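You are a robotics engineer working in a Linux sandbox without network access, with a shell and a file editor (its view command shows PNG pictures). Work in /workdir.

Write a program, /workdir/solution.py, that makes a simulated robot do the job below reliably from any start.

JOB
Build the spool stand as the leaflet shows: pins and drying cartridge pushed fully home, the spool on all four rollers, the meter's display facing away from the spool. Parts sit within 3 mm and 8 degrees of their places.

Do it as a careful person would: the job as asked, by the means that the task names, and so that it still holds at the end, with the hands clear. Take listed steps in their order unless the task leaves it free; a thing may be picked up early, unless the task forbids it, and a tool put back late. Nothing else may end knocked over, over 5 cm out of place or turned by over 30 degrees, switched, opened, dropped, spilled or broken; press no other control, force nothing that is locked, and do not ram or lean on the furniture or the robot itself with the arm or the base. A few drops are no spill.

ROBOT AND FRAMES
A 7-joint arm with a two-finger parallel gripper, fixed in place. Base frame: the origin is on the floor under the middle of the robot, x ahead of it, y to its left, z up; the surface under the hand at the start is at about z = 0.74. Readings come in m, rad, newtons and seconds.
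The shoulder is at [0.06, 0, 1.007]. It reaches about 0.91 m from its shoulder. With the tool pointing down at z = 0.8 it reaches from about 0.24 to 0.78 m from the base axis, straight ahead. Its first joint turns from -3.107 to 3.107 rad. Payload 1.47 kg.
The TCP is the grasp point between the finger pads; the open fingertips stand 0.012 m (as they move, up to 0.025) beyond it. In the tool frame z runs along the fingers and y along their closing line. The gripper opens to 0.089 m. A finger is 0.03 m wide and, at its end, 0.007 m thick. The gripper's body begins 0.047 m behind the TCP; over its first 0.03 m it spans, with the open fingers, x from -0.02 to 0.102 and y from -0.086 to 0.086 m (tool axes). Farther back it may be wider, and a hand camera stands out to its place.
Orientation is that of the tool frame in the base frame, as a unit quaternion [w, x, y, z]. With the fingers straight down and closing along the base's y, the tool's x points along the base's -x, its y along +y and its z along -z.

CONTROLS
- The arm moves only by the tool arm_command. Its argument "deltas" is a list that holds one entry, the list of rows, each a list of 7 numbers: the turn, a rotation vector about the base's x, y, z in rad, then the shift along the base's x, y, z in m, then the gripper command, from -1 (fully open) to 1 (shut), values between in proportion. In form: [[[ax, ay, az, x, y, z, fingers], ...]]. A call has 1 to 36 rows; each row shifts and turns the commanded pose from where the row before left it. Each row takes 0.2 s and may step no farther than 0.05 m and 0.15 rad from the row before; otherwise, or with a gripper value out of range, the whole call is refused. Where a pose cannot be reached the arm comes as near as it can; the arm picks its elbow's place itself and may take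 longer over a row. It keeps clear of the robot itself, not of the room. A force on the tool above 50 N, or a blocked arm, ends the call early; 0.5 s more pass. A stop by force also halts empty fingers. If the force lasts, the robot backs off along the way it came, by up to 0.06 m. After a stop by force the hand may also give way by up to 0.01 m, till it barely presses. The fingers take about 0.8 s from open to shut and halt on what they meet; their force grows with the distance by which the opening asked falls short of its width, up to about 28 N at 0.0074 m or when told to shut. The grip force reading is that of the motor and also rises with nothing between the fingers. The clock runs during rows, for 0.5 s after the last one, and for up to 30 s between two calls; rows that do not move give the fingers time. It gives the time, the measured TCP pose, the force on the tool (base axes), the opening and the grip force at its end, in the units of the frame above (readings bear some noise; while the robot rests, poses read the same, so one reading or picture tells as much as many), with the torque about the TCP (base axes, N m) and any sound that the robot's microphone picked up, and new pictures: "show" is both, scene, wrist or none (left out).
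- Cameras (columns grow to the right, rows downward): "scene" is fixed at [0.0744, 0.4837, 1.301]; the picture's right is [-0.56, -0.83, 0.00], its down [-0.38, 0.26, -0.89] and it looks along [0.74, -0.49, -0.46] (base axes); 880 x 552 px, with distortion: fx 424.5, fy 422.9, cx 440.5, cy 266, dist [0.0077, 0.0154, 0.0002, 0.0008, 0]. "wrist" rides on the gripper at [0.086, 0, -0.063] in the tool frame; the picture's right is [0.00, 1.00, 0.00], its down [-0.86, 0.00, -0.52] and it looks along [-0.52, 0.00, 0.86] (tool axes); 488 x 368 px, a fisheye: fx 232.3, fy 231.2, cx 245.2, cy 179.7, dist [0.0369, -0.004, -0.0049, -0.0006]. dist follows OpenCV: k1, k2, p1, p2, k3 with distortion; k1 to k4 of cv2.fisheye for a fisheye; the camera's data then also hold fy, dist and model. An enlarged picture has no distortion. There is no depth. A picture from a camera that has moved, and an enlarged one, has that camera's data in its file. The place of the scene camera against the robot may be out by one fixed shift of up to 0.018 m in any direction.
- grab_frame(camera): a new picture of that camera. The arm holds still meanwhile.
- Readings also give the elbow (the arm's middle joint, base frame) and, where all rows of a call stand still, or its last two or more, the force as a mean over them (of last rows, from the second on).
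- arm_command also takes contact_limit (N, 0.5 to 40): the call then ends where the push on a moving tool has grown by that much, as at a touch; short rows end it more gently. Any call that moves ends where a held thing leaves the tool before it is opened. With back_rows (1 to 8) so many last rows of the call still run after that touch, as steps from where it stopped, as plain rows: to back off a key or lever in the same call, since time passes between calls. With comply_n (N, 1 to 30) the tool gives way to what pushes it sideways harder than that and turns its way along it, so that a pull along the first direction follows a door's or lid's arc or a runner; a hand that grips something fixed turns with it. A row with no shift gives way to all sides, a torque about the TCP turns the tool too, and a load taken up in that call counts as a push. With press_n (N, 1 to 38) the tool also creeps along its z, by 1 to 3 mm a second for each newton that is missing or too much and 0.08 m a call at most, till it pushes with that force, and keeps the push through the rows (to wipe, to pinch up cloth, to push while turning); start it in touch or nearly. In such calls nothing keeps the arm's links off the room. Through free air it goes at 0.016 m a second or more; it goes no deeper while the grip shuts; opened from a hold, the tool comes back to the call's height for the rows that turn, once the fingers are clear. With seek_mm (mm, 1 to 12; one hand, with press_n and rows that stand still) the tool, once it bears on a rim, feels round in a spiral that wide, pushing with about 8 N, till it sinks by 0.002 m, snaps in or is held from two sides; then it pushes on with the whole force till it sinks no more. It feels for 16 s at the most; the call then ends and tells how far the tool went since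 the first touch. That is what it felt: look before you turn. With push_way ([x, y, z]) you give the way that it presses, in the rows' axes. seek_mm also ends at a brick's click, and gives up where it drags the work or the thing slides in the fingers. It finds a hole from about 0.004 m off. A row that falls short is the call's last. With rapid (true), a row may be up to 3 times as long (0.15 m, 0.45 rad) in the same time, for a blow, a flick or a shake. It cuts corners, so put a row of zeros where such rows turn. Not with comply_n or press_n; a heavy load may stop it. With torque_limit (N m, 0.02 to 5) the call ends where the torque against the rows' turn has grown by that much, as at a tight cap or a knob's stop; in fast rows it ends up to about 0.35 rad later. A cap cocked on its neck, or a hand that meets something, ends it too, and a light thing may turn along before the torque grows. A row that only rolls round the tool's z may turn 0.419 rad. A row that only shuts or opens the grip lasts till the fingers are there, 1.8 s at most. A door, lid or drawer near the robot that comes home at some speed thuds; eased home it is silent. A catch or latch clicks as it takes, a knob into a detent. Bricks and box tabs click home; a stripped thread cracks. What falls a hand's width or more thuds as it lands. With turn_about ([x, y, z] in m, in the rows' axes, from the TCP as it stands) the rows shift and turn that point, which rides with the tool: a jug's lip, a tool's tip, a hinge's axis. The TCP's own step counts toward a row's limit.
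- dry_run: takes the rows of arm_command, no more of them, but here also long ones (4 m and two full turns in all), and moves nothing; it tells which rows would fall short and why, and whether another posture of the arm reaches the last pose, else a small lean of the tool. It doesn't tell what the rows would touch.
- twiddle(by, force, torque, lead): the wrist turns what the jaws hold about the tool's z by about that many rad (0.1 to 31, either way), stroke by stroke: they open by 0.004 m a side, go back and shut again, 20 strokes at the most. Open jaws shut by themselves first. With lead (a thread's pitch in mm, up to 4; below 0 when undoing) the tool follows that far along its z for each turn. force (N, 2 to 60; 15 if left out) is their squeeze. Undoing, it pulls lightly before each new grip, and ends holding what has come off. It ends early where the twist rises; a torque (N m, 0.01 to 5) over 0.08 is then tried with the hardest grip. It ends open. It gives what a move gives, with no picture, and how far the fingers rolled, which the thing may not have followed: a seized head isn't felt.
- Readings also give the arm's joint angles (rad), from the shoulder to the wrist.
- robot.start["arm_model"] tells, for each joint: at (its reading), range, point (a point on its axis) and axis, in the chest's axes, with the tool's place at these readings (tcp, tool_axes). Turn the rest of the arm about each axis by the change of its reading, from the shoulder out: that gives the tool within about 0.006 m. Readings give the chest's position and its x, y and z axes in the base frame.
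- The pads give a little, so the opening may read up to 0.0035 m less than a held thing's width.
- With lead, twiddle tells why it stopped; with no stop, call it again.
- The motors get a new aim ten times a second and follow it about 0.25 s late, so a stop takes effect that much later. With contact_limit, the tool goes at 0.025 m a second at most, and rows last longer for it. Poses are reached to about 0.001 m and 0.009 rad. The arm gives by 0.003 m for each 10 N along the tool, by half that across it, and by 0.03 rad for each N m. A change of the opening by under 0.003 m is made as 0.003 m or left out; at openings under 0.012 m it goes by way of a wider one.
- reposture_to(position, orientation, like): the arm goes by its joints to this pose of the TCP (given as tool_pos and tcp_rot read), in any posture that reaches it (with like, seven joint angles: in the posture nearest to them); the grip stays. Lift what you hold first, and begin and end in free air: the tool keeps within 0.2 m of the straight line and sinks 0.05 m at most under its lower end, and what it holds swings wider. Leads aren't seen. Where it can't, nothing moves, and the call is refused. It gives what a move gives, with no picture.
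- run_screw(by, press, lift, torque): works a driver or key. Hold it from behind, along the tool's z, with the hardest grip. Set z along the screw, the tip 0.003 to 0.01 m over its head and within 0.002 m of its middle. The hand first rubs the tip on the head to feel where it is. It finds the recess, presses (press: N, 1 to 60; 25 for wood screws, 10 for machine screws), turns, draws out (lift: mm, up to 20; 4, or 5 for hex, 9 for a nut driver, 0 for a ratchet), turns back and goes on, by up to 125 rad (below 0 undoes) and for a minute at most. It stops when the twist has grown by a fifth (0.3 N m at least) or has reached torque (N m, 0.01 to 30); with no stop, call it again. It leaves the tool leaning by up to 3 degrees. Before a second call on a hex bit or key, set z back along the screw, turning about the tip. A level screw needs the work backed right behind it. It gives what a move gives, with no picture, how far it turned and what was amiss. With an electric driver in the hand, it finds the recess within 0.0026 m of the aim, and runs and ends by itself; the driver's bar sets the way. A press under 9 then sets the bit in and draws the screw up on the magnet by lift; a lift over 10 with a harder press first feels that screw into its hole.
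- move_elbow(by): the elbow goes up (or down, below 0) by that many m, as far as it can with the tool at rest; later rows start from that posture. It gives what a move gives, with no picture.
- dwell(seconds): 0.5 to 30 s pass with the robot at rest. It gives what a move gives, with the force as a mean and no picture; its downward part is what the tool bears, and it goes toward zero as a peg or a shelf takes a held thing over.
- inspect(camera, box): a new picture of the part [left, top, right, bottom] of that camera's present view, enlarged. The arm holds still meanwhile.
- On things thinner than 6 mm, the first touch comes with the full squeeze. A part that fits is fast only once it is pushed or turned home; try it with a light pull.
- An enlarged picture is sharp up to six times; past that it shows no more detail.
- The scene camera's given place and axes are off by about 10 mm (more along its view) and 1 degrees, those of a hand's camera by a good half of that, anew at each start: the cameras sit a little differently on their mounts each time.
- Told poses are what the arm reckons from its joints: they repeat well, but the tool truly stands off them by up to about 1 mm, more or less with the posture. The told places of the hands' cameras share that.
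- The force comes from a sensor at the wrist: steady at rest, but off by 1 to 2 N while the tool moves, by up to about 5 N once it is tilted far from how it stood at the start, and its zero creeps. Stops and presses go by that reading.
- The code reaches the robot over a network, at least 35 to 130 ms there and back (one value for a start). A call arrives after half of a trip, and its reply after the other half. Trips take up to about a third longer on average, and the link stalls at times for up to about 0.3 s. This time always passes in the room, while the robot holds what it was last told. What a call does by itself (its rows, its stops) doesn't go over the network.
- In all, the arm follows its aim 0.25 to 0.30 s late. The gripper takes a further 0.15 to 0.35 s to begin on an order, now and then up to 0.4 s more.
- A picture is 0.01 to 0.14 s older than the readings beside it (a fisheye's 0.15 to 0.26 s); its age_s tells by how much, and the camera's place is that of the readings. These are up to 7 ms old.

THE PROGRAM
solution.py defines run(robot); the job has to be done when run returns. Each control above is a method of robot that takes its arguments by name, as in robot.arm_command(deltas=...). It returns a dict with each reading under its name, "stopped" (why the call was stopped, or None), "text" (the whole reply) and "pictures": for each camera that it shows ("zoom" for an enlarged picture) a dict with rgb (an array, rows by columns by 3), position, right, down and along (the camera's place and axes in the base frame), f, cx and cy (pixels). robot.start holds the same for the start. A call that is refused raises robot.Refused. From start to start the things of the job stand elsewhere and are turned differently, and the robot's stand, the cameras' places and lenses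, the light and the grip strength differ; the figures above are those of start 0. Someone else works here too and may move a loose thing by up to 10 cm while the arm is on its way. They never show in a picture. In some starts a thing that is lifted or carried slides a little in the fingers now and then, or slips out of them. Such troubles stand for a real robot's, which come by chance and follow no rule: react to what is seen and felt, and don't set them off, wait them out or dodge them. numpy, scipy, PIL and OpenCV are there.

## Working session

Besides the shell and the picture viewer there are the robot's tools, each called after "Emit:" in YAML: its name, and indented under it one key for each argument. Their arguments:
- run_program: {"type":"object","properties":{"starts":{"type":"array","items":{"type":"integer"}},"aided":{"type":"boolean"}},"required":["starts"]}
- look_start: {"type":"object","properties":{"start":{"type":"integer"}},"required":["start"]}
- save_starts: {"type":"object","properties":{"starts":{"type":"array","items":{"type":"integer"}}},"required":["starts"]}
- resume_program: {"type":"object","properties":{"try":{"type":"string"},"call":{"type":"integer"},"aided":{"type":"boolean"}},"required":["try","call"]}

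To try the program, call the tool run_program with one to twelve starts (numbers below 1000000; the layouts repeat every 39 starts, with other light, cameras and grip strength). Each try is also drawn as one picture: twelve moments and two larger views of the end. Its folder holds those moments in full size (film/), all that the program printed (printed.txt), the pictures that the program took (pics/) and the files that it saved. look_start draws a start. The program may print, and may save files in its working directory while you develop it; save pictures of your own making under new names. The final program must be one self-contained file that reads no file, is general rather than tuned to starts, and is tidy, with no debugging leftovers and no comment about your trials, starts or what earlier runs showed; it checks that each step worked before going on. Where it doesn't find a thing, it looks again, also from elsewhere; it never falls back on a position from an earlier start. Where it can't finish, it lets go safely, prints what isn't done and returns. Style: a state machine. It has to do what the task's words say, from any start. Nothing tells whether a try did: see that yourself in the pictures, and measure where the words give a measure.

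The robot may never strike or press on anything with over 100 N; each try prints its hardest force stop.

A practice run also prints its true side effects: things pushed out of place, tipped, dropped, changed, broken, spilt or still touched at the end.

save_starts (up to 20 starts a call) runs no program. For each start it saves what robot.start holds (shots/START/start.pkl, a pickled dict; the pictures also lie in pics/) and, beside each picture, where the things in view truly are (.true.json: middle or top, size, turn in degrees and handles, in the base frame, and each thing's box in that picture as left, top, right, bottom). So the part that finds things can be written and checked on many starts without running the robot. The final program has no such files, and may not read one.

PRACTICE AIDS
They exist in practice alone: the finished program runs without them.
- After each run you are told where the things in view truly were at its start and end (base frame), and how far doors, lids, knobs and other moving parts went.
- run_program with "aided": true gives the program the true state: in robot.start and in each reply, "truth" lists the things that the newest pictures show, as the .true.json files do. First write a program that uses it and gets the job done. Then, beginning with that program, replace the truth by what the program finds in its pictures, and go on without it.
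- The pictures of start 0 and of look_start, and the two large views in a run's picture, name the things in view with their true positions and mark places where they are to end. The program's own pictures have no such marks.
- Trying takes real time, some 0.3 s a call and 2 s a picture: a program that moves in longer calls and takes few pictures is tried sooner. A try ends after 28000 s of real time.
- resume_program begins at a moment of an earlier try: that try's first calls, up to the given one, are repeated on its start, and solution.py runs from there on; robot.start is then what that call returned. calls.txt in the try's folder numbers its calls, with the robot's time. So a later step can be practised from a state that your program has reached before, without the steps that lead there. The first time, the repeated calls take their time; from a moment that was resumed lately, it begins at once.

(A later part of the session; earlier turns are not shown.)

```bash
cd /workdir; cat src/h_job.py
```

```text
# ---------------------------------------------------------------- the job

class Job:
    """A state machine: each state is a method that returns the next one."""

    def __init__(self, robot):
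        self.arm = Arm(robot)
        self.eyes = Eyes(self.arm)
        self.world = World(self.arm.chain)
        self.step = self.thing = self.grip = self.target = self.held = self.short = None
        self.tries, self.attempts, self.surveyed = Counter(), 0, False

    def run(self):
        state = self.locate
        while state:
            state = self.perform(state)

    def perform(self, state):
        try:
            return state()
        except self.arm.robot.Refused as refusal:
            print(f"The robot refused a call: {refusal}")
            self.arm.aim = self.arm.tool
            if not self.again("refusal", 3):
                return self.report
            return self.locate if self.world.table is None else self.survey

    def again(self, what, most):
        """Counts an attempt at something within the present step; tells whether it is still allowed."""
        key = (what, self.step and self.step.name)
        self.tries[key] += 1
        return self.tries[key] <= most

    @property
    def kind(self):
        return self.step.kind

    @property
    def way(self):
        """The direction in which the present part goes into its seat."""
        return self.world.goal(self.step)[:3, 0] if self.kind.pushed else -Z

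    # ------------------------------------------------------------ moving and looking

    def travel(self, goal, low=False):
        arm, world = self.arm, self.world
        if goal is None or arm.chain.solve(goal, spare=0.02) is None:
            return False
        if arm.tangled and world.base is not None and self.again("untangle", 3):
            arm.rise(world.base[:3, 3])
        roll, trip = arm.joints[6], (arm.aim, goal, arm.opening, self.held is not None and (self.kind.shape, self.held))
        path = low and world.low_route(*trip, roll) or world.route(*trip, roll) or world.detour(*trip)
        if path is None:
            return False
        arrived = arm.move(*path[:-1])
        if not arrived and not arm.reading["stopped"]:
            arm.shift(-0.03 * outward(arm.aim[:3, 3]), contact_limit=4)
        arm.raise_elbow()
        if not near(arm.tool, arm.aim, 0.0018, 0.03):
            arm.aim = arm.tool
        return arrived and (near(arm.aim, goal, MM, 0.001) or arm.move(goal, contact_limit=8))

    def face(self, point, distance, yaws=np.arange(-2.8, 2.9, 0.4), suits=lambda eye: True):
        """Aims the camera at a point, from a side (yaws count from straight out) with a free line of sight."""
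        poses = [viewpoint(point, heading(point) + yaw, tilt, distance) for yaw in yaws for tilt in (0, 0.26, 0.52, 0.78)]
        poses = [T for T in poses if suits(eye := apply(T, MOUNT[:3, 3])) and not self.world.hides(point, eye)]
        return self.travel(self.world.cheapest(poses, self.arm.opening, lambda T: np.zeros(3))[0])

    def overviews(self, middle, turns):
        """Pictures of the table from high up, round about a point."""
        views = []
        radius = norm(middle[:2])
        lean = math.atan((radius - max(0.47, radius - 0.14)) / 0.46)
        for yaw in np.clip(heading(middle) + np.array(turns), -1.5, 1.5):
            point = np.array([radius * math.cos(yaw), radius * math.sin(yaw), TABLE])
            if self.travel(viewpoint(point, yaw, 0.54 + lean, 0.46 / math.cos(lean))):
                views.append(self.eyes.frame())
        return views

    def carried(self, view):
        return [] if self.held is None else [(self.kind.shape, view.tool @ self.held)]

    def sight_base(self, view, reach=0.008):
        """Brings the base's pose up to date from a picture, if it is still about where it was."""
        world = self.world
        fit = best_fit([view], BASE, fan(flat(world.base), 2, 2), spread([4, 4, 0.5], [0.15, 0.15, 1.5]), reach,
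                       world.built()[1:] + self.carried(view), keep=2)
        found = fit.score > GOOD_FIT and fit.seen > 0.05
        world.base = fit.T if found else world.base
        return found

    def sight_fitted(self, view, step):
        """The pose of a step's part from a picture, if it is in its seat or on the way in; else None."""
        kind, goal = step.kind, self.world.goal(step)
        way = goal[:3, 0] if kind.pushed else -Z
        guesses = [moved(goal, -way * short) for short in np.arange(0, kind.entry, 0.006)]
        if kind is CARTRIDGE:
            guesses += [nudged(T, np.r_[0, 0, 0, unit(np.cross(way, Z)) * sag]) for T in guesses for sag in (0.05, 0.1)]
        slack = [4, kind.play, kind.play] if kind.pushed else [kind.play, kind.play, 3]
        fit = best_fit([view], kind.shape, guesses, doubt(kind, goal, slack, 1.5, goal[:3, :3]), 0.004,
                       self.world.built(step) + self.carried(view), keep=2 + len(guesses) // 7)
        return kind.like(fit.T, goal) if fit.score > GOOD_FIT else None

    def sight_held(self, view):
        """Brings the held part's pose in the hand up to date from a picture; tells whether it is about where it was."""
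        kind, T, axes = self.kind, view.tool @ self.held, view.tool[:3, :3]
        others = self.world.built()
        fit = best_fit([view], kind.shape, [T], doubt(kind, T, [0.7, 0.3, 1.2], [0.7, 1, 0.7], axes), 0.002, others)
        loose = doubt(kind, T, [6, 0.5, 6], [1.5, 8, 1.5], axes)
        for half, step, reach, margin in ((4, 2, 0.004, 0.08), (48, 6, 0.02, 0.15)):
            if fit.sharp < 0.8:
                guesses = fan(T, half, step, axes[:, 1], (view.tool - T)[:3, 3])
                slid = best_fit([view], kind.shape, guesses, loose, reach, others, keep=4)
                fit = slid if slid.score > max(fit.score, GOOD_FIT) + margin else fit
        if fit.score < FAIR_FIT:
            return False
        self.held = inv(view.tool) @ kind.like(fit.T, T)
        return near(view.tool @ self.held, T, 0.004, 0.09)

    def sight_seat(self, view):
        """Brings up to date what the present part is fitted to: the base, and for the cartridge the spool on it."""
        found = self.sight_base(view)
        if self.kind is CARTRIDGE and (T := self.sight_fitted(view, STEPS[-2])) is not None:
            self.world.seated["spool"] = inv(self.world.base) @ T
            return True
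        return found

    def seat_view(self, wide=False):
        """A picture of the present part and its seat; a wide one, as for the large parts, takes in more of the base."""
        part = self.arm.tool @ self.held if self.held is not None else self.world.goal(self.step)
        ends = part[:3, 3], self.world.goal(self.step)[:3, 3]
        margin = 0.05 if wide or self.kind is SPOOL else 0.035 if self.kind is CARTRIDGE else 0.02
        return self.eyes.zoom(np.mean(ends, axis=0), self.kind.shape.radius + margin + norm(ends[1] - ends[0]) / 2)

    def held_view(self):
        return self.eyes.zoom(apply(self.arm.tool, self.held[:3, 3]), self.kind.shape.radius + 0.02)

    def holding(self):
        return abs(self.arm.opening - self.grip.width) < 0.003 and self.arm.reading["grip_force"] > 4

    def tool_short_of_seat(self, distance):
        """The cartridge is kept high in the bore: rubbing on its floor would tip the spool and jam."""
        goal = self.kind.like(self.world.goal(self.step), self.arm.aim @ self.held)
        return moved(goal @ inv(self.held), Z * 0.0013 * (self.kind is CARTRIDGE) - self.way * distance)

    def layings(self):
        """Ways to lay the held part down; if it has turned just a little in the fingers, it will right itself."""
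        meant = inv(self.grip.T)
        return self.world.layings(self.kind, meant if near(meant, self.held, 0.005, 0.1) else self.held, self.grip.opening)

    def way_left(self):
        """How far the held part still is from its seat, along its way in."""
        return (self.world.goal(self.step)[:3, 3] - apply(self.arm.tool, self.held[:3, 3])) @ self.way

    # ------------------------------------------------------------ states: finding things

    def locate(self):
        """Rises into the working posture and looks for the base."""
        arm, world = self.arm, self.world
        views = [View(p, table_gain(p["rgb"], self.eyes.gain)) for p in arm.robot.start["pictures"].values()]
        patches = [(area, *point) for view in views for point, area in blobs(view, [BLUE], 15) if area > 3000]
        middle = np.array(max(patches)[1:]) if patches else arm.tool[:3, 3]
        middle = np.r_[unit(middle[:2]) * np.clip(norm(middle[:2]), 0.45, 0.7), TABLE]
        arm.rise(middle)
        for yaw in (0, -0.6, 0.6, -1.2, 1.2):
            world.base = find_base(self.overviews(middle, [yaw]), [])
            if world.base is not None:
                return self.calibrate
        return self.give_up

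    def calibrate(self):
        """Views the base from several sides to learn how the camera sits on the hand."""
        middle = self.world.base[:3, 3] + Z * 0.02
        views = [self.eyes.zoom(middle, 0.14) for yaw in (-2, -0.7, 0.7, 2) if self.face(middle, 0.3, [yaw])]
        base = self.eyes.calibrate(views, self.world.base)
        if base is None:
            return self.locate if self.again("calibrate", 3) else self.give_up
        self.world.base = base
        return self.survey

    def survey(self):
        """Looks over the whole table: finds the base again, and every part that is still to be fitted."""
        world = self.world
        if not self.again("survey", 9):
            return self.give_up
        count = 3 + (self.tries["survey", self.step and self.step.name] - 1) % 3
        views = self.overviews(world.base[:3, 3], np.linspace(1, -1, count) * (0.2 * count - 0.1))
        base = find_base(views, self.carried(views[0])) if views else None
        if base is None or (plan := chart(views)).sum() < 1000:
            return self.survey
        if self.held is None:
            world.table, world.bare_spots = map_table(plan)
            world.leaflet = world.leaflet if (leaflet := find_leaflet(plan)) is None else leaflet
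        if not near(base, world.base, 0.006, 0.04):
            world.base, middle = base, base[:3, 3] + Z * 0.02
            if self.face(middle, 0.33):
                self.sight_base(self.eyes.zoom(middle, 0.14), 0.02)
        for kind in KINDS:
            self.take_stock(kind, views)
        self.surveyed = True
        if any(self.missing(kind) for kind in KINDS) and self.again("search", 2):
            return self.survey
        return self.choose if self.held is None else self.carry

    def missing(self, kind):
        """How many parts of a kind are neither fitted, nor held, nor known to lie somewhere."""
        wanted = sum(step.kind is kind and step.name not in self.world.seated for step in STEPS)
        known = sum(thing.kind is kind for thing in self.world.loose) + (self.held is not None and self.kind is kind)
        return max(0, wanted - known)

    def take_stock(self, kind, views):
        """Forgets the parts of a kind that are gone from their places, and looks closely at new ones."""
        world = self.world
        screens = [] if world.leaflet is None else [(LEAFLET, world.leaflet)]
        spots = [(point, view) for view in views for point, area in blobs(view, kind.tones, kind.stored.height)
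                 if kind.areas[0] < area < kind.areas[1] and world.inland(point) > -0.02
                 and view.shows(point[None], screens + self.carried(view))[0]]
        close = 0.01 + 0.6 * kind.shape.radius
        world.loose = [thing for thing in world.loose if thing.kind is not kind
                       or any(norm((point - thing.T[:3, 3])[:2]) < close for point, _ in spots)]
        witnesses = [len({view for other, view in spots if norm(other - point) < close}) for point, _ in spots]
        ranks = [(world.unlikely(kind, point), -n, norm(point - view.eye)) for (point, view), n in zip(spots, witnesses)]
        tried, most = [], self.missing(kind) + 4
        for point, view in (spots[n] for n in sorted(range(len(spots)), key=ranks.__getitem__)):
            parts = world.built()[1:] + [(thing.kind.shape, thing.T) for thing in world.loose]
            if (self.missing(kind) and len(tried) < most and all(norm(point - p) > close for p in tried)
                    and view.shows(point[None], parts)[0]):
                tried.append(point)
                self.examine(kind, point)

    def examine(self, kind, point):
        """Looks closely for a part near a point, from a second side too unless it is in its holder, and notes it."""
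        world, views, thing = self.world, [], None

        def suits(eye):
            if thing and kind is METER and facing(views[0].eye, thing.T) < 0.45:
                return facing(eye, thing.T) > 0.48
            return all(angle(eye - point, view.eye - point) > 0.5 for view in views)

        while len(views) < 2 and not (thing and thing.stored) and self.face(point, 0.22 + kind.shape.radius, suits=suits):
            views.append(self.eyes.zoom(point, 0.025 + 1.3 * kind.shape.radius))
            thing = identify(views, kind, point, world.floors(point), world.built() + self.carried(views[-1]))
        if thing and all(apart(thing.T, T)[0] > 0.008 for shape, T in world.solids() if shape is kind.shape):
            thing.front_known = kind is not METER or settle_display(views, thing)
            world.loose.append(thing)

    # ------------------------------------------------------------ states: taking a part

    def choose(self):
        """Takes up the leaflet's next step, and picks the part and the grip for it."""
        world = self.world
        self.step = next((step for step in STEPS if step.name not in world.seated), None)
        if self.step is None:
            return self.review if self.again("review", 2) else self.park
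        if self.surveyed:
            return self.draw_base
        goal = world.goal(self.step)
        things = [thing for thing in world.loose if thing.kind is self.kind]
        entered = [thing for thing in things if world.partly_in(self.step, thing.T)]
        if entered and self.kind.pushed:
            world.loose.remove(entered[0])
            return self.check
        plans = [(*world.grasping(thing, goal), thing) for thing in things if thing.front_known]
        if not plans or min(plan[2] for plan in plans) == math.inf:
            world.loose = [thing for thing in world.loose if thing not in things]
            return self.survey
        self.grip, self.target, _, self.thing = min(plans, key=lambda plan: plan[2] + apart(plan[3].T, goal)[0])
        return self.reach

    def draw_base(self):
        """If that eases the work still to do, takes hold of the base and slides it a little."""
        arm, world = self.arm, self.world
        self.surveyed, plan = False, world.drawing()
        if plan is None or not self.again("draw", 2):
            return self.choose
        shift, grip = plan
        arm.set_opening(grip.opening)
        if (self.travel(backed(world.base @ grip.T, STAND_OFF))
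                and self.sight_base(self.eyes.zoom(apply(world.base, grip.T[:3, 3]), 0.1))):
            T = world.base @ grip.T
            if arm.move(backed(T, STAND_OFF - 0.005), T, step=0.015, contact_limit=4):
                arm.squeeze(grip.width)
                arm.shift(shift, step=0.005, contact_limit=15)
                arm.set_opening(grip.opening)
            arm.move(backed(arm.aim, STAND_OFF), step=0.015)
        return self.survey

    def reach(self):
        """Goes to just short of the part and looks at it again."""
        arm, thing = self.arm, self.thing
        arm.set_opening(self.grip.opening)
        if not self.again("reach", 10):
            return self.give_up
        if self.travel(backed(self.target, STAND_OFF)):
            view = self.eyes.zoom(thing.T[:3, 3], 0.012 + 1.2 * thing.kind.shape.radius)
            fit = refit([view], thing, self.world.built(), 0.012)
            if fit.score > GOOD_FIT:
                T = thing.kind.like(fit.T, thing.T)
                stayed = near(T, thing.T, 0.005, 0.08)
                self.target, thing.T = T @ inv(thing.T) @ self.target, T
                return self.grasp if stayed else self.choose
        self.world.loose.remove(thing)
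        return self.survey

    def grasp(self):
        """Closes on the part."""
        arm, thing = self.arm, self.thing
        self.world.loose.remove(thing)
        arm.move(backed(self.target, STAND_OFF - 0.005), self.target, step=0.015, contact_limit=4)
        if apart(arm.tool, self.target)[0] < 0.003:
            arm.squeeze(self.grip.width)
            if self.holding():
                self.held, self.attempts = inv(self.target) @ thing.T, 0
                self.world.empty_holders += thing.holder()
                return self.lift
            arm.set_opening(self.grip.opening)
        arm.move(backed(arm.aim, STAND_OFF), step=0.015)
        return self.survey

    def lift(self):
        """Lifts the part out and sees how it has come to lie in the hand."""
        self.arm.shift(Z * 0.02, step=0.008)
        if self.holding():
            self.sight_held(self.held_view())
        return self.carry

    def lost(self):
        """The part has left the fingers: looks for it."""
        print(f"The {self.kind.name} slipped out of the fingers.")
        self.held = None
        self.arm.set_opening(self.grip.opening)
        self.arm.shift(Z * 0.03)
        return self.survey

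    # ------------------------------------------------------------ states: fitting a part

    def carry(self):
        """Brings the part over its seat, unless it is held too badly for that."""
        kind, world = self.kind, self.world
        if not self.holding():
            return self.lost
        if not self.again("carry", 14):
            return self.give_up
        home = world.placing(kind, world.goal(self.step), self.held, self.grip.opening)[0]
        if home is None or self.attempts >= 4 or apart(self.held, inv(self.grip.T))[0] > 0.016:
            return self.set_down
        arrived = self.travel(moved(home, -self.way * (kind.entry + HOVER)), low=True)
        return self.lost if not self.holding() else self.align if arrived else self.survey

    def align(self):
        """Sees how the part lies in the hand and where its seat is; holds it just before that and looks once more."""
        self.attempts += 1
        if not self.sight_held(self.held_view()):
            return self.carry
        if not self.sight_seat(self.seat_view(wide=True)):
            return self.survey
        self.arm.move(self.tool_short_of_seat(self.kind.entry + 0.005), step=0.015, contact_limit=5)
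        if self.holding() and self.sight_held(view := self.seat_view()) and self.sight_seat(view):
            return self.slide_in if self.kind.pushed else self.lower_in
        self.arm.shift(-self.way * HOVER)
        return self.carry

    def lower_in(self):
        """Lowers the part into its seat; where it stops on the rim, feels round for the opening."""
        arm, kind = self.arm, self.kind
        arm.move(self.tool_short_of_seat(kind.entry + 0.002), step=0.002)
        for _ in range(2):
            if self.way_left() > 0.0015:
                arm.move(self.tool_short_of_seat(-0.002), step=0.0015, contact_limit=4)
        if self.way_left() > kind.entry - 0.003 and self.holding():
            arm.seek(-Z, 6, 3)
        for force in (4, 12):
            if 0.0015 < self.way_left() < kind.entry - 0.003:
                arm.shift(-Z * (self.way_left() + 0.002 + force * 0.0003), step=0.002, contact_limit=force)
        if not self.holding():
            return self.lost
        view = self.seat_view()
        self.sight_seat(view)
        self.sight_held(view)
        if self.way_left() < 0.0025:
            return self.release
        arm.shift(Z * (kind.entry + HOVER - self.way_left()), step=0.01)
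        return self.carry

    def slide_in(self):
        """Pushes the part in from the side in stages, watching that what takes it is not pushed away.

        The first push is aimed a hair away from the base's middle, the way the base would yield.
        """
        arm, kind = self.arm, self.kind
        aside = self.world.base[:3, 1] * 0.008 * self.step.seat[1, 3]
        arm.move(moved(self.tool_short_of_seat(kind.entry + 0.002), aside))
        left = kind.entry
        for share in (0.22, 0.38, 0.3, 0.3):
            stage = max(left - share * kind.entry, -0.0005)
            arm.move(moved(self.tool_short_of_seat(stage), aside), step=0.004, contact_limit=6)
            if not self.holding():
                return self.lost
            view = self.seat_view()
            self.sight_seat(view)
            self.sight_held(view)
            left, aside = self.way_left(), 0
            if left < 0.001 or left > stage + 0.003:
                break
        if left < kind.entry / 2:
            return self.release
        arm.shift(-self.way * (kind.entry - left + HOVER), step=0.005)
        return self.carry

    def release(self):
        arm = self.arm
        arm.set_opening(self.grip.opening)
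        self.held = None
        arm.move(backed(arm.aim, 0.015), backed(arm.aim, STAND_OFF), step=0.015)
        return self.check

    def check(self):
        """Looks, from more sides if need be, whether the part sits where it belongs."""
        world, kind, step = self.world, self.kind, self.step
        T = None
        for yaws in (None, (0, -1, 1), (-2, 2)):
            if T is None and (yaws is None or self.face(world.goal(step)[:3, 3], 0.2 + kind.shape.radius, yaws)):
                world.seated[step.name] = inv(world.base) @ world.goal(step)
                view = self.seat_view()
                if self.sight_seat(view):
                    T = self.sight_fitted(view, step)
                del world.seated[step.name]
        if T is None or not self.again("check", 8):
            return self.survey
        goal, thing = world.goal(step), Thing(kind, T)
        if kind is METER and self.face(T[:3, 3], 0.24, suits=lambda eye: facing(eye, T) > 0.48):
            settle_display([self.eyes.zoom(T[:3, 3], 0.05)], thing)
        distance, turned = apart(thing.T, goal)
        self.short = max(0.0, (goal - T)[:3, 3] @ self.way)
        if kind.pushed and world.partly_in(step, T):
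            if self.again("first press", 1) or (self.short > 0.001 and self.again("press", 2)):
                return self.press_home
        if distance < 0.0025 and turned < 0.1:
            world.seated[step.name] = inv(world.base) @ T
            print(f"Fitted: {step.name}, {distance / MM:.1f} mm and {math.degrees(turned):.1f} degrees off.")
        else:
            world.loose.append(thing)
        return self.choose

    def press_home(self):
        """Squeezes the part and what takes it between the fingers, so that nothing else is pushed along."""
        arm, way, width, short = self.arm, self.way, self.kind.squeezes[0].width, self.short
        T, _, opening = self.world.squeezing(self.step, short)
        arm.set_opening(opening)
        if T is not None and self.travel(backed(T, STAND_OFF)):
            if arm.move(T, step=0.005, contact_limit=4):
                for left in np.arange(short - 0.002, 0, -0.003):
                    arm.move(moved(T, way * (short - left) / 2))
                    arm.set_opening(width + left + 0.002)
                arm.move(moved(T, way * short / 2))
                arm.set_opening(0)
                arm.set_opening(arm.opening + 0.007)
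            arm.move(backed(arm.aim, STAND_OFF), step=0.015)
        return self.check

    def set_down(self):
        """Lays the part on the table in a way that lets it be taken better."""
        world, goal = self.world, self.world.goal(self.step)
        best, least = None, 2 * REGRASP + 1
        for thing, T in itertools.islice(self.layings(), 40):
            if least >= REGRASP and (cost := world.grasping(thing, goal)[2]) < least - 1:
                best, least = T, cost
        return self.survey if best is not None and self.again("set down", 4) and self.lay(best) else self.give_up

    def lay(self, T):
        """Lowers the held part at a tool pose until it touches, and lets go."""
        arm = self.arm
        if not self.travel(moved(T, Z * HOVER), low=True) and self.holding():
            return False
        if self.holding():
            arm.shift(-Z * 2 * HOVER, step=0.002, contact_limit=3)
        self.release()
        return True

    # ------------------------------------------------------------ states: ending

    def review(self):
        """Looks at the finished stand from several sides, and takes up again any step whose seat shows no part."""
        world = self.world
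        middle, doubted = apply(world.base, [0, 0, 0.06]), {step.name: False for step in STEPS if step.kind is not ROLLER}
        for yaw in (0, -1, 1, -2, 2, -2.6, 2.6):
            if doubted and self.face(middle, 0.3, [yaw]) and self.sight_base(view := self.eyes.zoom(middle, 0.15)):
                for step in (step for step in STEPS if step.name in doubted):
                    goal, T = world.goal(step), self.sight_fitted(view, step)
                    doubted[step.name] |= Outline(view, step.kind.shape, goal, world.built(step)).seen > 0.2
                    if T is not None and apart(T, goal)[0] < 0.003:
                        del doubted[step.name]
        world.seated = {name: T for name, T in world.seated.items() if not doubted.get(name)}
        return self.choose if any(doubted.values()) else self.park

    def give_up(self):
        """Lays down what the hand still holds: on a bare spot, or else right where it is."""
        if self.held is not None:
            if not any(self.lay(T) for _, T in itertools.islice(self.layings(), 4)):
                self.arm.shift(Z * (TABLE - self.arm.aim[2, 3]), step=0.004, contact_limit=3)
                self.release()
        return self.park

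    def park(self):
        """Takes the hand up and away."""
        self.arm.shift(Z * np.clip(1.0 - self.arm.aim[2, 3], 0, 0.15))
        return self.report

    def report(self):
        missing = [step.name for step in STEPS if step.name not in self.world.seated]
        print("Not done: " + ", ".join(missing) + "." if missing else "The spool stand is built.")


def run(robot):
    Job(robot).run()
```

```bash
cd /workdir; cat src/a_geometry.py src/d_arm.py src/e_parts.py
```

```text
"""Builds the spool stand of the leaflet: rollers, pins, guide, meter, spool, cartridge."""
import copy
import functools
import itertools
import math
from collections import Counter, namedtuple

import cv2
import numpy as np
from scipy.optimize import least_squares
from scipy.spatial import ConvexHull
from scipy.spatial.transform import Rotation

MM = 1e-3
TABLE = 0.74
X, Y, Z = np.eye(3)
norm = np.linalg.norm
inv = np.linalg.inv


# ---------------------------------------------------------------- poses

def pose(rotation=None, place=(0, 0, 0)):
    T = np.eye(4)
    T[:3, 3] = place
    if rotation is not None:
        T[:3, :3] = rotation
    return T


def turn(vector):
    return cv2.Rodrigues(np.array(vector, float))[0]


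def turn_of(rotation):
    return Rotation.from_matrix(rotation).as_rotvec()


def twist(x):
    return pose(turn(x[3:]), x[:3])


def level(place, yaw=0.0):
    return pose(turn(Z * yaw), place)


def apply(T, points):
    return np.asarray(points) @ T[:3, :3].T + T[:3, 3]


def moved(T, shift):
    return pose(T[:3, :3], T[:3, 3] + shift)


def nudged(T, x):
    """T shifted by x[:3] and turned by x[3:] about its own origin, in the outer axes."""
    return pose(turn(x[3:]) @ T[:3, :3], T[:3, 3] + x[:3])


def change(A, B):
    """The nudge that takes A to B."""
    return np.r_[B[:3, 3] - A[:3, 3], turn_of(B[:3, :3] @ A[:3, :3].T)]


def unit(v):
    return v / max(norm(v), 1e-12)


def angle(a, b):
    return math.acos(np.clip(unit(a) @ unit(b), -1, 1))


def wrap(a):
    return (a + math.pi) % (2 * math.pi) - math.pi


def heading(v):
    return math.atan2(v[1], v[0])


def swing(a, b):
    """The smallest rotation that takes direction a to direction b."""
    return turn(unit(np.cross(a, b)) * angle(a, b))


def apart(A, B):
    """Distance and angle between two poses."""
    way = change(A, B)
    return norm(way[:3]), norm(way[3:])


def near(A, B, distance, turned):
    return bool((np.array(apart(A, B)) < (distance, turned)).all())


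def outward(point):
    """The level direction away from the robot at a point."""
    return unit(point * [1, 1, 0])


def between(A, B, step, spin=0.14):
    """Evenly spaced poses from just after A up to B."""
    way = change(A, B)
    count = max(1, math.ceil(norm(way[:3]) / step), math.ceil(norm(way[3:]) / spin))
    return [nudged(A, way * (k + 1) / count) for k in range(count)]


def hand_down(yaw):
    """Fingers straight down, the camera on the side that yaw points to."""
    return turn(Z * yaw) @ np.diag([1.0, -1.0, -1.0])


# ---------------------------------------------------------------- the arm

WIDEST = 0.0888


class Chain:
    """The arm's joints, used with the elbow up and the wrist kept short of where it would flip over."""

    def __init__(self, start):
        model = start["arm_model"]
        chest = pose(np.array(start["chest axes"]).T, start["chest position"])
        self.zero, self.limits = np.array(model["at"]), np.array(model["range"])
        self.limits[4], self.limits[5, 0] = (-1.7, 1.7), 0.12
        self.points = apply(chest, model["point"])
        self.axes = np.array([unit(chest[:3, :3] @ axis) for axis in model["axis"]])
        self.tool = chest @ pose(turn(turn_of(np.array(model["tool_axes"]).T)), model["tcp"])
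        self.shoulder = self.points[1]

    def forward(self, joints):
        """The tool's pose, a point on each joint's axis, and those axes."""
        T, points, axes = np.eye(4), np.zeros((7, 3)), np.zeros((7, 3))
        for k, (point, axis, by) in enumerate(zip(self.points, self.axes, joints - self.zero)):
            points[k], axes[k] = apply(T, point), T[:3, :3] @ axis
            R = turn(axis * by)
            T = T @ pose(R, point - R @ point)
        return T @ self.tool, points, axes

    def bearing(self, point):
        return heading(point - self.shoulder)

    def within_reach(self, T):
        return norm(T[:3, 3] - 0.247 * T[:3, 2] - self.shoulder) < 0.725 and norm(T[:2, 3]) > 0.25

    def has_spare(self, joints, spare):
        """Whether all joints have some travel (rad) left, and the arm is short of being stretched out."""
        travel = np.minimum(joints - self.limits[:, 0], self.limits[:, 1] - joints).min()
        return travel > spare and norm(self.forward(joints)[1][4] - self.shoulder) < 0.647 - 0.06 * spare

    def solve(self, T, spare=0.15):
        """Joint angles that reach a tool pose with some travel to spare, or None."""
        if not self.within_reach(T):
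            return None
        joints = np.array([self.bearing(T[:3, 3] - 0.15 * T[:3, 2]), 0.1, 0, 2.1, 0, 1.0, 0])
        here = self.forward(joints)[0]
        x = swing(T[:3, 2], here[:3, 2]) @ T[:3, 0]
        joints[6] = math.atan2(x @ here[:3, 1], x @ here[:3, 0])
        free = [0, 1, 3, 4, 5, 6]
        for _ in range(25):
            here, points, axes = self.forward(joints)
            miss = change(here, T) * [1, 1, 1, 0.3, 0.3, 0.3]
            if norm(miss) < 1e-3:
                joints[6] = wrap(joints[6])
                return joints if self.has_spare(joints, spare) else None
            rates = np.c_[np.cross(axes, here[:3, 3] - points), 0.3 * axes][free]
            step = np.linalg.solve(rates @ rates.T + 1e-4 * np.eye(6), rates @ miss)
            joints[free] += step / max(1.0, abs(step).max() / 0.5)
        return None


class Arm:
    """Moves the tool through poses and keeps track of the pose that it was last sent to."""

    def __init__(self, robot):
        self.robot = robot
        self.chain = Chain(robot.start)
        self.reading = robot.start
        self.aim = self.tool
        self.fingers = -1.0

    @property
    def tool(self):
        w, x, y, z = self.reading["tcp_rot"]
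        return pose(Rotation.from_quat([x, y, z, w]).as_matrix(), self.reading["tool_pos"])

    @property
    def joints(self):
        return np.array(self.reading["joint angles"])

    @property
    def opening(self):
        return self.reading["opening"]

    @property
    def tangled(self):
        """Whether the arm has left its working posture."""
        return self.joints[5] < 0 or abs(self.joints[4]) > 2.2 or abs(self.joints[2]) > 1.5

    def send(self, poses, **options):
        """Runs a row to each of the poses; tells whether all of them ran."""
        for first in range(0, len(poses), 36):
            path, rows = [self.aim], []
            for T in poses[first:first + 36]:
                step = np.round(change(path[-1], T), 4)
                path.append(nudged(path[-1], step))
                rows.append([*step[3:].tolist(), *step[:3].tolist(), self.fingers])
            self.reading = self.robot.arm_command(deltas=[rows], **options)
            if self.reading["stopped"]:
                self.aim = self.nearest(path)
                return False
            if not near(self.tool, path[-1], 0.006, 0.05):
                self.aim = self.tool
                return False
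            self.aim = path[-1]
        return True

    def nearest(self, path):
        tool = self.tool
        poses = path[:1] + [T for a, b in zip(path, path[1:]) for T in between(a, b, apart(a, b)[0] / 10 + 1e-5, 0.01)]
        return min(poses, key=lambda T: norm(change(T, tool) * [1, 1, 1, 0.1, 0.1, 0.1]))

    def move(self, *goals, step=0.04, **options):
        poses = [T for a, b in zip((self.aim, *goals), goals) for T in between(a, b, step)]
        return self.send(poses + poses[-1:], **options)

    def seek(self, way, force, width):
        """Presses along a direction and feels round for the opening."""
        self.send([self.aim] * 3, press_n=force, seek_mm=width, push_way=way.tolist())
        self.aim = self.tool

    def shift(self, way, **options):
        return self.move(moved(self.aim, way), **options)

    def set_opening(self, width):
        self.fingers = float(np.clip(1 - 2 * width / WIDEST, -1, 1))
        self.send([self.aim])

    def squeeze(self, width):
        """Closes on something of a known width, no harder than it takes to hold it firmly."""
        for by in (0.0033, 0.0065):
            self.set_opening(width - by)
            if self.reading["grip_force"] > 13:
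                break

    def rise(self, towards):
        """Goes straight up, and then into the working posture, high over the table on the side of a point."""
        self.shift(Z * max(0, 1.05 - self.aim[2, 3]))
        T = viewpoint(outward(towards) * 0.47 + Z * TABLE, heading(towards), 0.54, 0.46)
        x, y, z, w = Rotation.from_matrix(T[:3, :3]).as_quat().tolist()
        goal = dict(position=T[:3, 3].tolist(), orientation=[w, x, y, z], like=self.chain.solve(T).tolist())
        try:
            self.reading = self.robot.reposture_to(**goal)
        except self.robot.Refused:
            self.move(T)
            self.reading = self.robot.reposture_to(**goal)
        self.aim = self.tool

    def raise_elbow(self):
        """Brings the elbow back up if it has swung to one side."""
        shoulder, wrist = self.chain.shoulder, self.chain.forward(self.joints)[1][4]
        line = unit(wrist - shoulder)
        if abs(unit(np.cross(line, self.reading["elbow"] - shoulder)) @ unit(Z - line * line[2])) > 0.28:
            self.reading = self.robot.move_elbow(by=0.3)
            self.aim = self.tool


# ---------------------------------------------------------------- the parts and the leaflet's steps

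Grip = namedtuple("Grip", "T width opening cost")
Rest = namedtuple("Rest", "rotation height period")
Holder = namedtuple("Holder", "height xs ys top plate")
Step = namedtuple("Step", "name kind seat")
UPRIGHT, ON_END, ON_FACE = np.eye(3), turn(Y * math.pi / 2), turn(X * math.pi / 2)
PIN_LYING, GUIDE_ON_EDGE = turn(Y * 0.168), turn(Y * 1.539)
HOLDER_PLATE = 4.5
LEANS = (0, 15, 30, 45)
BOTH_WAYS = (0, -15, 15, -30, 30, -45, 45)


def grips(point, forward, width, leans, beyond, room=99, cost=0.0):
    """Ways to hold a part at a point, in its own axes (mm, degrees).

    The fingers come down leaning towards forward, end beyond the point, and stay within room of it on that side.
    """
    found = []
    for lean in np.radians(leans):
        s, c = math.sin(lean), math.cos(lean)
        approach, across = forward * s - Z * c, forward * c + Z * s
        depth = min(beyond, (room - 3 * c) / s) if s > 0 else beyond
        back = max(0, 16 - (room - depth * s) / abs(c))
        place = (np.array(point) + approach * depth - across * back) * MM - approach * tip_depth(width * MM)
        found += [Grip(pose(np.c_[x, np.cross(approach, x), approach], place), width * MM, (width + 12) * MM, cost)
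                  for x in (across, -across)]
    return found


def rescues(point, forward, width, beyond):
    """Ways to take a part out of a tight spot: with the middle or either edge of the fingers."""
    edges = [grip for way in (forward, -forward) for grip in grips(point, way, width, (0, 10, 25, 40), beyond, 4.5, 3)]
    return grips(point, forward, width, [0], beyond, cost=2.5) + edges


def lying(rotation, found):
    """Grips that are given for a part as it lies turned, in the part's own axes."""
    return [grip._replace(T=pose(rotation.T) @ grip.T) for grip in found]


class Kind:
    """What is known of a sort of part. Round parts lie along their x axis; lengths are given in mm.

    areas bound its patch in a picture, entry is its way from first touch to home, play its slack in the seat,
    rests are the ways it can lie, and squeezes are the grips that press it home against what takes it.
    """

    def __init__(self, name, shape, tones, areas, entry, play, rests, grips, holder=None, squeezes=(),
                 is_round=False, reversible=False):
        self.name, self.shape, self.tones, self.areas = name, shape, tones, areas
        self.entry, self.play, self.rests, self.squeezes = entry * MM, play, rests, squeezes
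        narrow = [grip._replace(opening=grip.width + 4.5 * MM, cost=grip.cost + 2) for grip in grips]
        self.grips = sorted(grips + narrow, key=lambda grip: grip.cost)
        self.is_round, self.pushed = is_round, bool(squeezes)
        rolls = np.radians(np.arange(0, 360, 10)) if is_round else [0]
        self.twins = [level((0, 0, 0), yaw) @ pose(turn(X * roll))
                      for yaw in ([0, math.pi] if reversible else [0]) for roll in rolls]
        self.holder = holder and Shape([(PLAIN, box(holder.xs, holder.ys, (-holder.height, holder.top))),
                                        (PLAIN, box(*holder.plate, (-holder.height, HOLDER_PLATE - holder.height)))], step=2)
        self.stored = Rest(UPRIGHT, holder.height, 180 if reversible else 360) if holder else rests[0]

    def like(self, T, other):
        """Of the poses that look the same as T, the one nearest to the other."""
        T = min((T @ twin for twin in self.twins), key=lambda twin: -np.trace(twin[:3, :3].T @ other[:3, :3]))
        return pose(swing(other[:3, 0], T[:3, 0]) @ other[:3, :3], T[:3, 3]) if self.is_round else T


ROLLER = Kind("roller", roller_shape(), [ORANGE], (90, 1100), entry=24.5, play=0.6, is_round=True, reversible=True,
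              rests=[Rest(UPRIGHT, 15, 180), Rest(ON_END, 6, 1)],
              holder=Holder(23.6, (-9.5, 9.5), (-10.5, 10.5), -9, [(-30, 30), (-27, 27)]),
              grips=grips((0, 0, 0), X, 30, LEANS[:2], 12) + grips((0, 0, 0), X, 30, LEANS, 8, cost=0.4)
              + grips((0, 0, 0), X, 30, (30, 45, 60), 8, 4.8, 1)
              + rescues((0, 0, 0), X, 30, 4) + rescues((0, 0, 8), Y, 12, 6)
              + lying(ON_END, rescues((0, 0, 2), X, 30, 4)))
PIN = Kind("pin", pin_shape(), [YELLOW], (60, 500), entry=25, play=0.25, is_round=True,
           rests=[Rest(UPRIGHT, 8, 360), Rest(PIN_LYING, 6.8, 360), Rest(ON_END.T, 19, 1)],
           holder=Holder(23.5, (-16, 14), (-4.5, 4.5), -4, [(-41, 99), (-28, 28)]),
           grips=grips((-12.5, 0, 0), X, 16, [0], 10, 4.5) + grips((-12.5, 0, 0), X, 16, LEANS, 6, 4.5, 0.3)
           + rescues((-12.5, 0, 0), X, 16, 3.5) + lying(ON_END.T, rescues((0, 0, 13), X, 8, 7))
           + [grip for rotation in (UPRIGHT, PIN_LYING) for grip in lying(rotation, rescues((0, 0, 0), Y, 38, 3.5))],
           squeezes=grips((-0.5, 0, 4), Y, 37, [0], 0))
GUIDE = Kind("guide", guide_shape(), [GREEN], (120, 2000), entry=12, play=0.4, reversible=True,
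             rests=[Rest(UPRIGHT, 37, 180), Rest(ON_FACE, 6, 360), Rest(GUIDE_ON_EDGE, 10.2, 360)],
             holder=Holder(41.5, (-12.3, 12.3), (-9.3, 9.3), -28.5, [(-30, 30), (-26, 26)]),
             grips=grips((0, 0, 26), X, 12, LEANS, 14) + grips((0, 0, 18), X, 12, (45, 60, 90), 8, 8, 1)
             + grips((0, 0, 2), Y, 18, (45, 60, 85), 4.5, 4.8, 1)
             + lying(ON_FACE, rescues((0, 0, 2), Y, 18, 4)) + lying(GUIDE_ON_EDGE, rescues((0, 0, 4), X, 12, 5)))
METER = Kind("meter", meter_shape(), [DARK], (280, 1900), entry=8, play=0.4,
             rests=[Rest(UPRIGHT, 16, 180), Rest(ON_FACE, 7, 360), Rest(ON_END, 16, 360),
                    Rest(ON_FACE @ ON_FACE, 16, 180)],
             grips=grips((0, 0, 6), X, 14, BOTH_WAYS[:3], 8) + grips((0, 0, 8), X, 14, BOTH_WAYS[3:], 3, cost=0.3)
             + grips((0, 0, 2), X, 14, (-60, 60, -90, 90, -135, 135, -150, 150), 2, cost=1)
             + grips((0, 0, 6), Y, 32, BOTH_WAYS[:5], 7, cost=0.5)
             + [grip for side in (-Y, Y) for grip in grips((0, 0, 13), side, 32, (38, 45, 60, 85), 5, 5.8, 1)]
             + [grip for face in (ON_FACE, ON_FACE.T) for grip in lying(face, rescues(face @ Z * 4 + Z * 2, Y, 32, 4))]
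             + [grip for end in (ON_END, ON_END.T) for grip in lying(end, rescues(end @ Z * 4 + Z * 9, X, 14, 5))])
SPOOL = Kind("spool", spool_shape(), [RED, BLACK], (3500, 26000), entry=8, play=1.5, is_round=True, reversible=True,
             rests=[Rest(UPRIGHT, 70, 180), Rest(ON_END, 21.8, 1)],
             holder=Holder(87.5, (-40, 40), (-50, 50), -57, [(-40, 40), (-50, 50)]),
             grips=grips((0, 0, 48), Y, 44, [0], 18))
CARTRIDGE = Kind("cartridge", cartridge_shape(), [WHITE, PALE], (1200, 3800), entry=40, play=1, is_round=True,
                 rests=[Rest(turn(Y * 0.108), 27.7, 360), Rest(ON_END, 29.5, 1)],
                 holder=Holder(36, (-11, 32), (-27, 27), -20, [(-23, 32), (-27, 27)]),
                 grips=grips((-21.5, 0, 0), X, 24, LEANS + (60,), 12, 6.5) + grips((-25, 0, 0), X, 24, (0, 7), 4.5, 4.5, 1),
                 squeezes=grips((9.8, 0, 23), Y, 47, [0], 0))
KINDS = [SPOOL, CARTRIDGE, ROLLER, PIN, GUIDE, METER]


def seat(x, y, z, yaw=0.0):
    return level(np.array([x, y, z]) * MM, yaw)


FORKS = [(side, y) for y in FORK_ROWS for side in (-1, 1)]
HUB_Y = sum(FORK_ROWS) / 2
HUB_Z = AXLE_Z - 1 + math.sqrt(82.5 ** 2 - (FORK_ROWS[1] - HUB_Y) ** 2)
STEPS = [*(Step(f"roller {n + 1}", ROLLER, seat(side * FORK_X, y, AXLE_Z - 1.3)) for n, (side, y) in enumerate(FORKS)),
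         *(Step(f"pin {n + 1}", PIN, seat(side * (FORK_OUTSIDE - 6), y, AXLE_Z, math.pi * (side > 0)))
           for n, (side, y) in enumerate(FORKS)),
         Step("guide", GUIDE, seat(*GUIDE_SOCKET, PLATE_Z + 37)),
         Step("meter", METER, seat(*METER_SOCKET, PLATE_Z + 16)),
         Step("spool", SPOOL, seat(0, HUB_Y, HUB_Z)),
         Step("cartridge", CARTRIDGE, seat(11.4, HUB_Y, HUB_Z - 0.9, math.pi))]

BASE_GRIPS = [*(grip for y in FORK_ROWS for grip in grips((0, y, AXLE_Z), Y, 2 * FORK_OUTSIDE, BOTH_WAYS[:5], 10)),
              *grips((*GUIDE_SOCKET, 19.5), X, 18.6, [0], 5.5, cost=1),
              *grips((*GUIDE_SOCKET, 19.5), Y, 24.6, [0], 5.5, cost=1)]
GUIDED_GRIPS = grips((*GUIDE_SOCKET, PLATE_Z + 63), X, 12, BOTH_WAYS[:5], 14)
```

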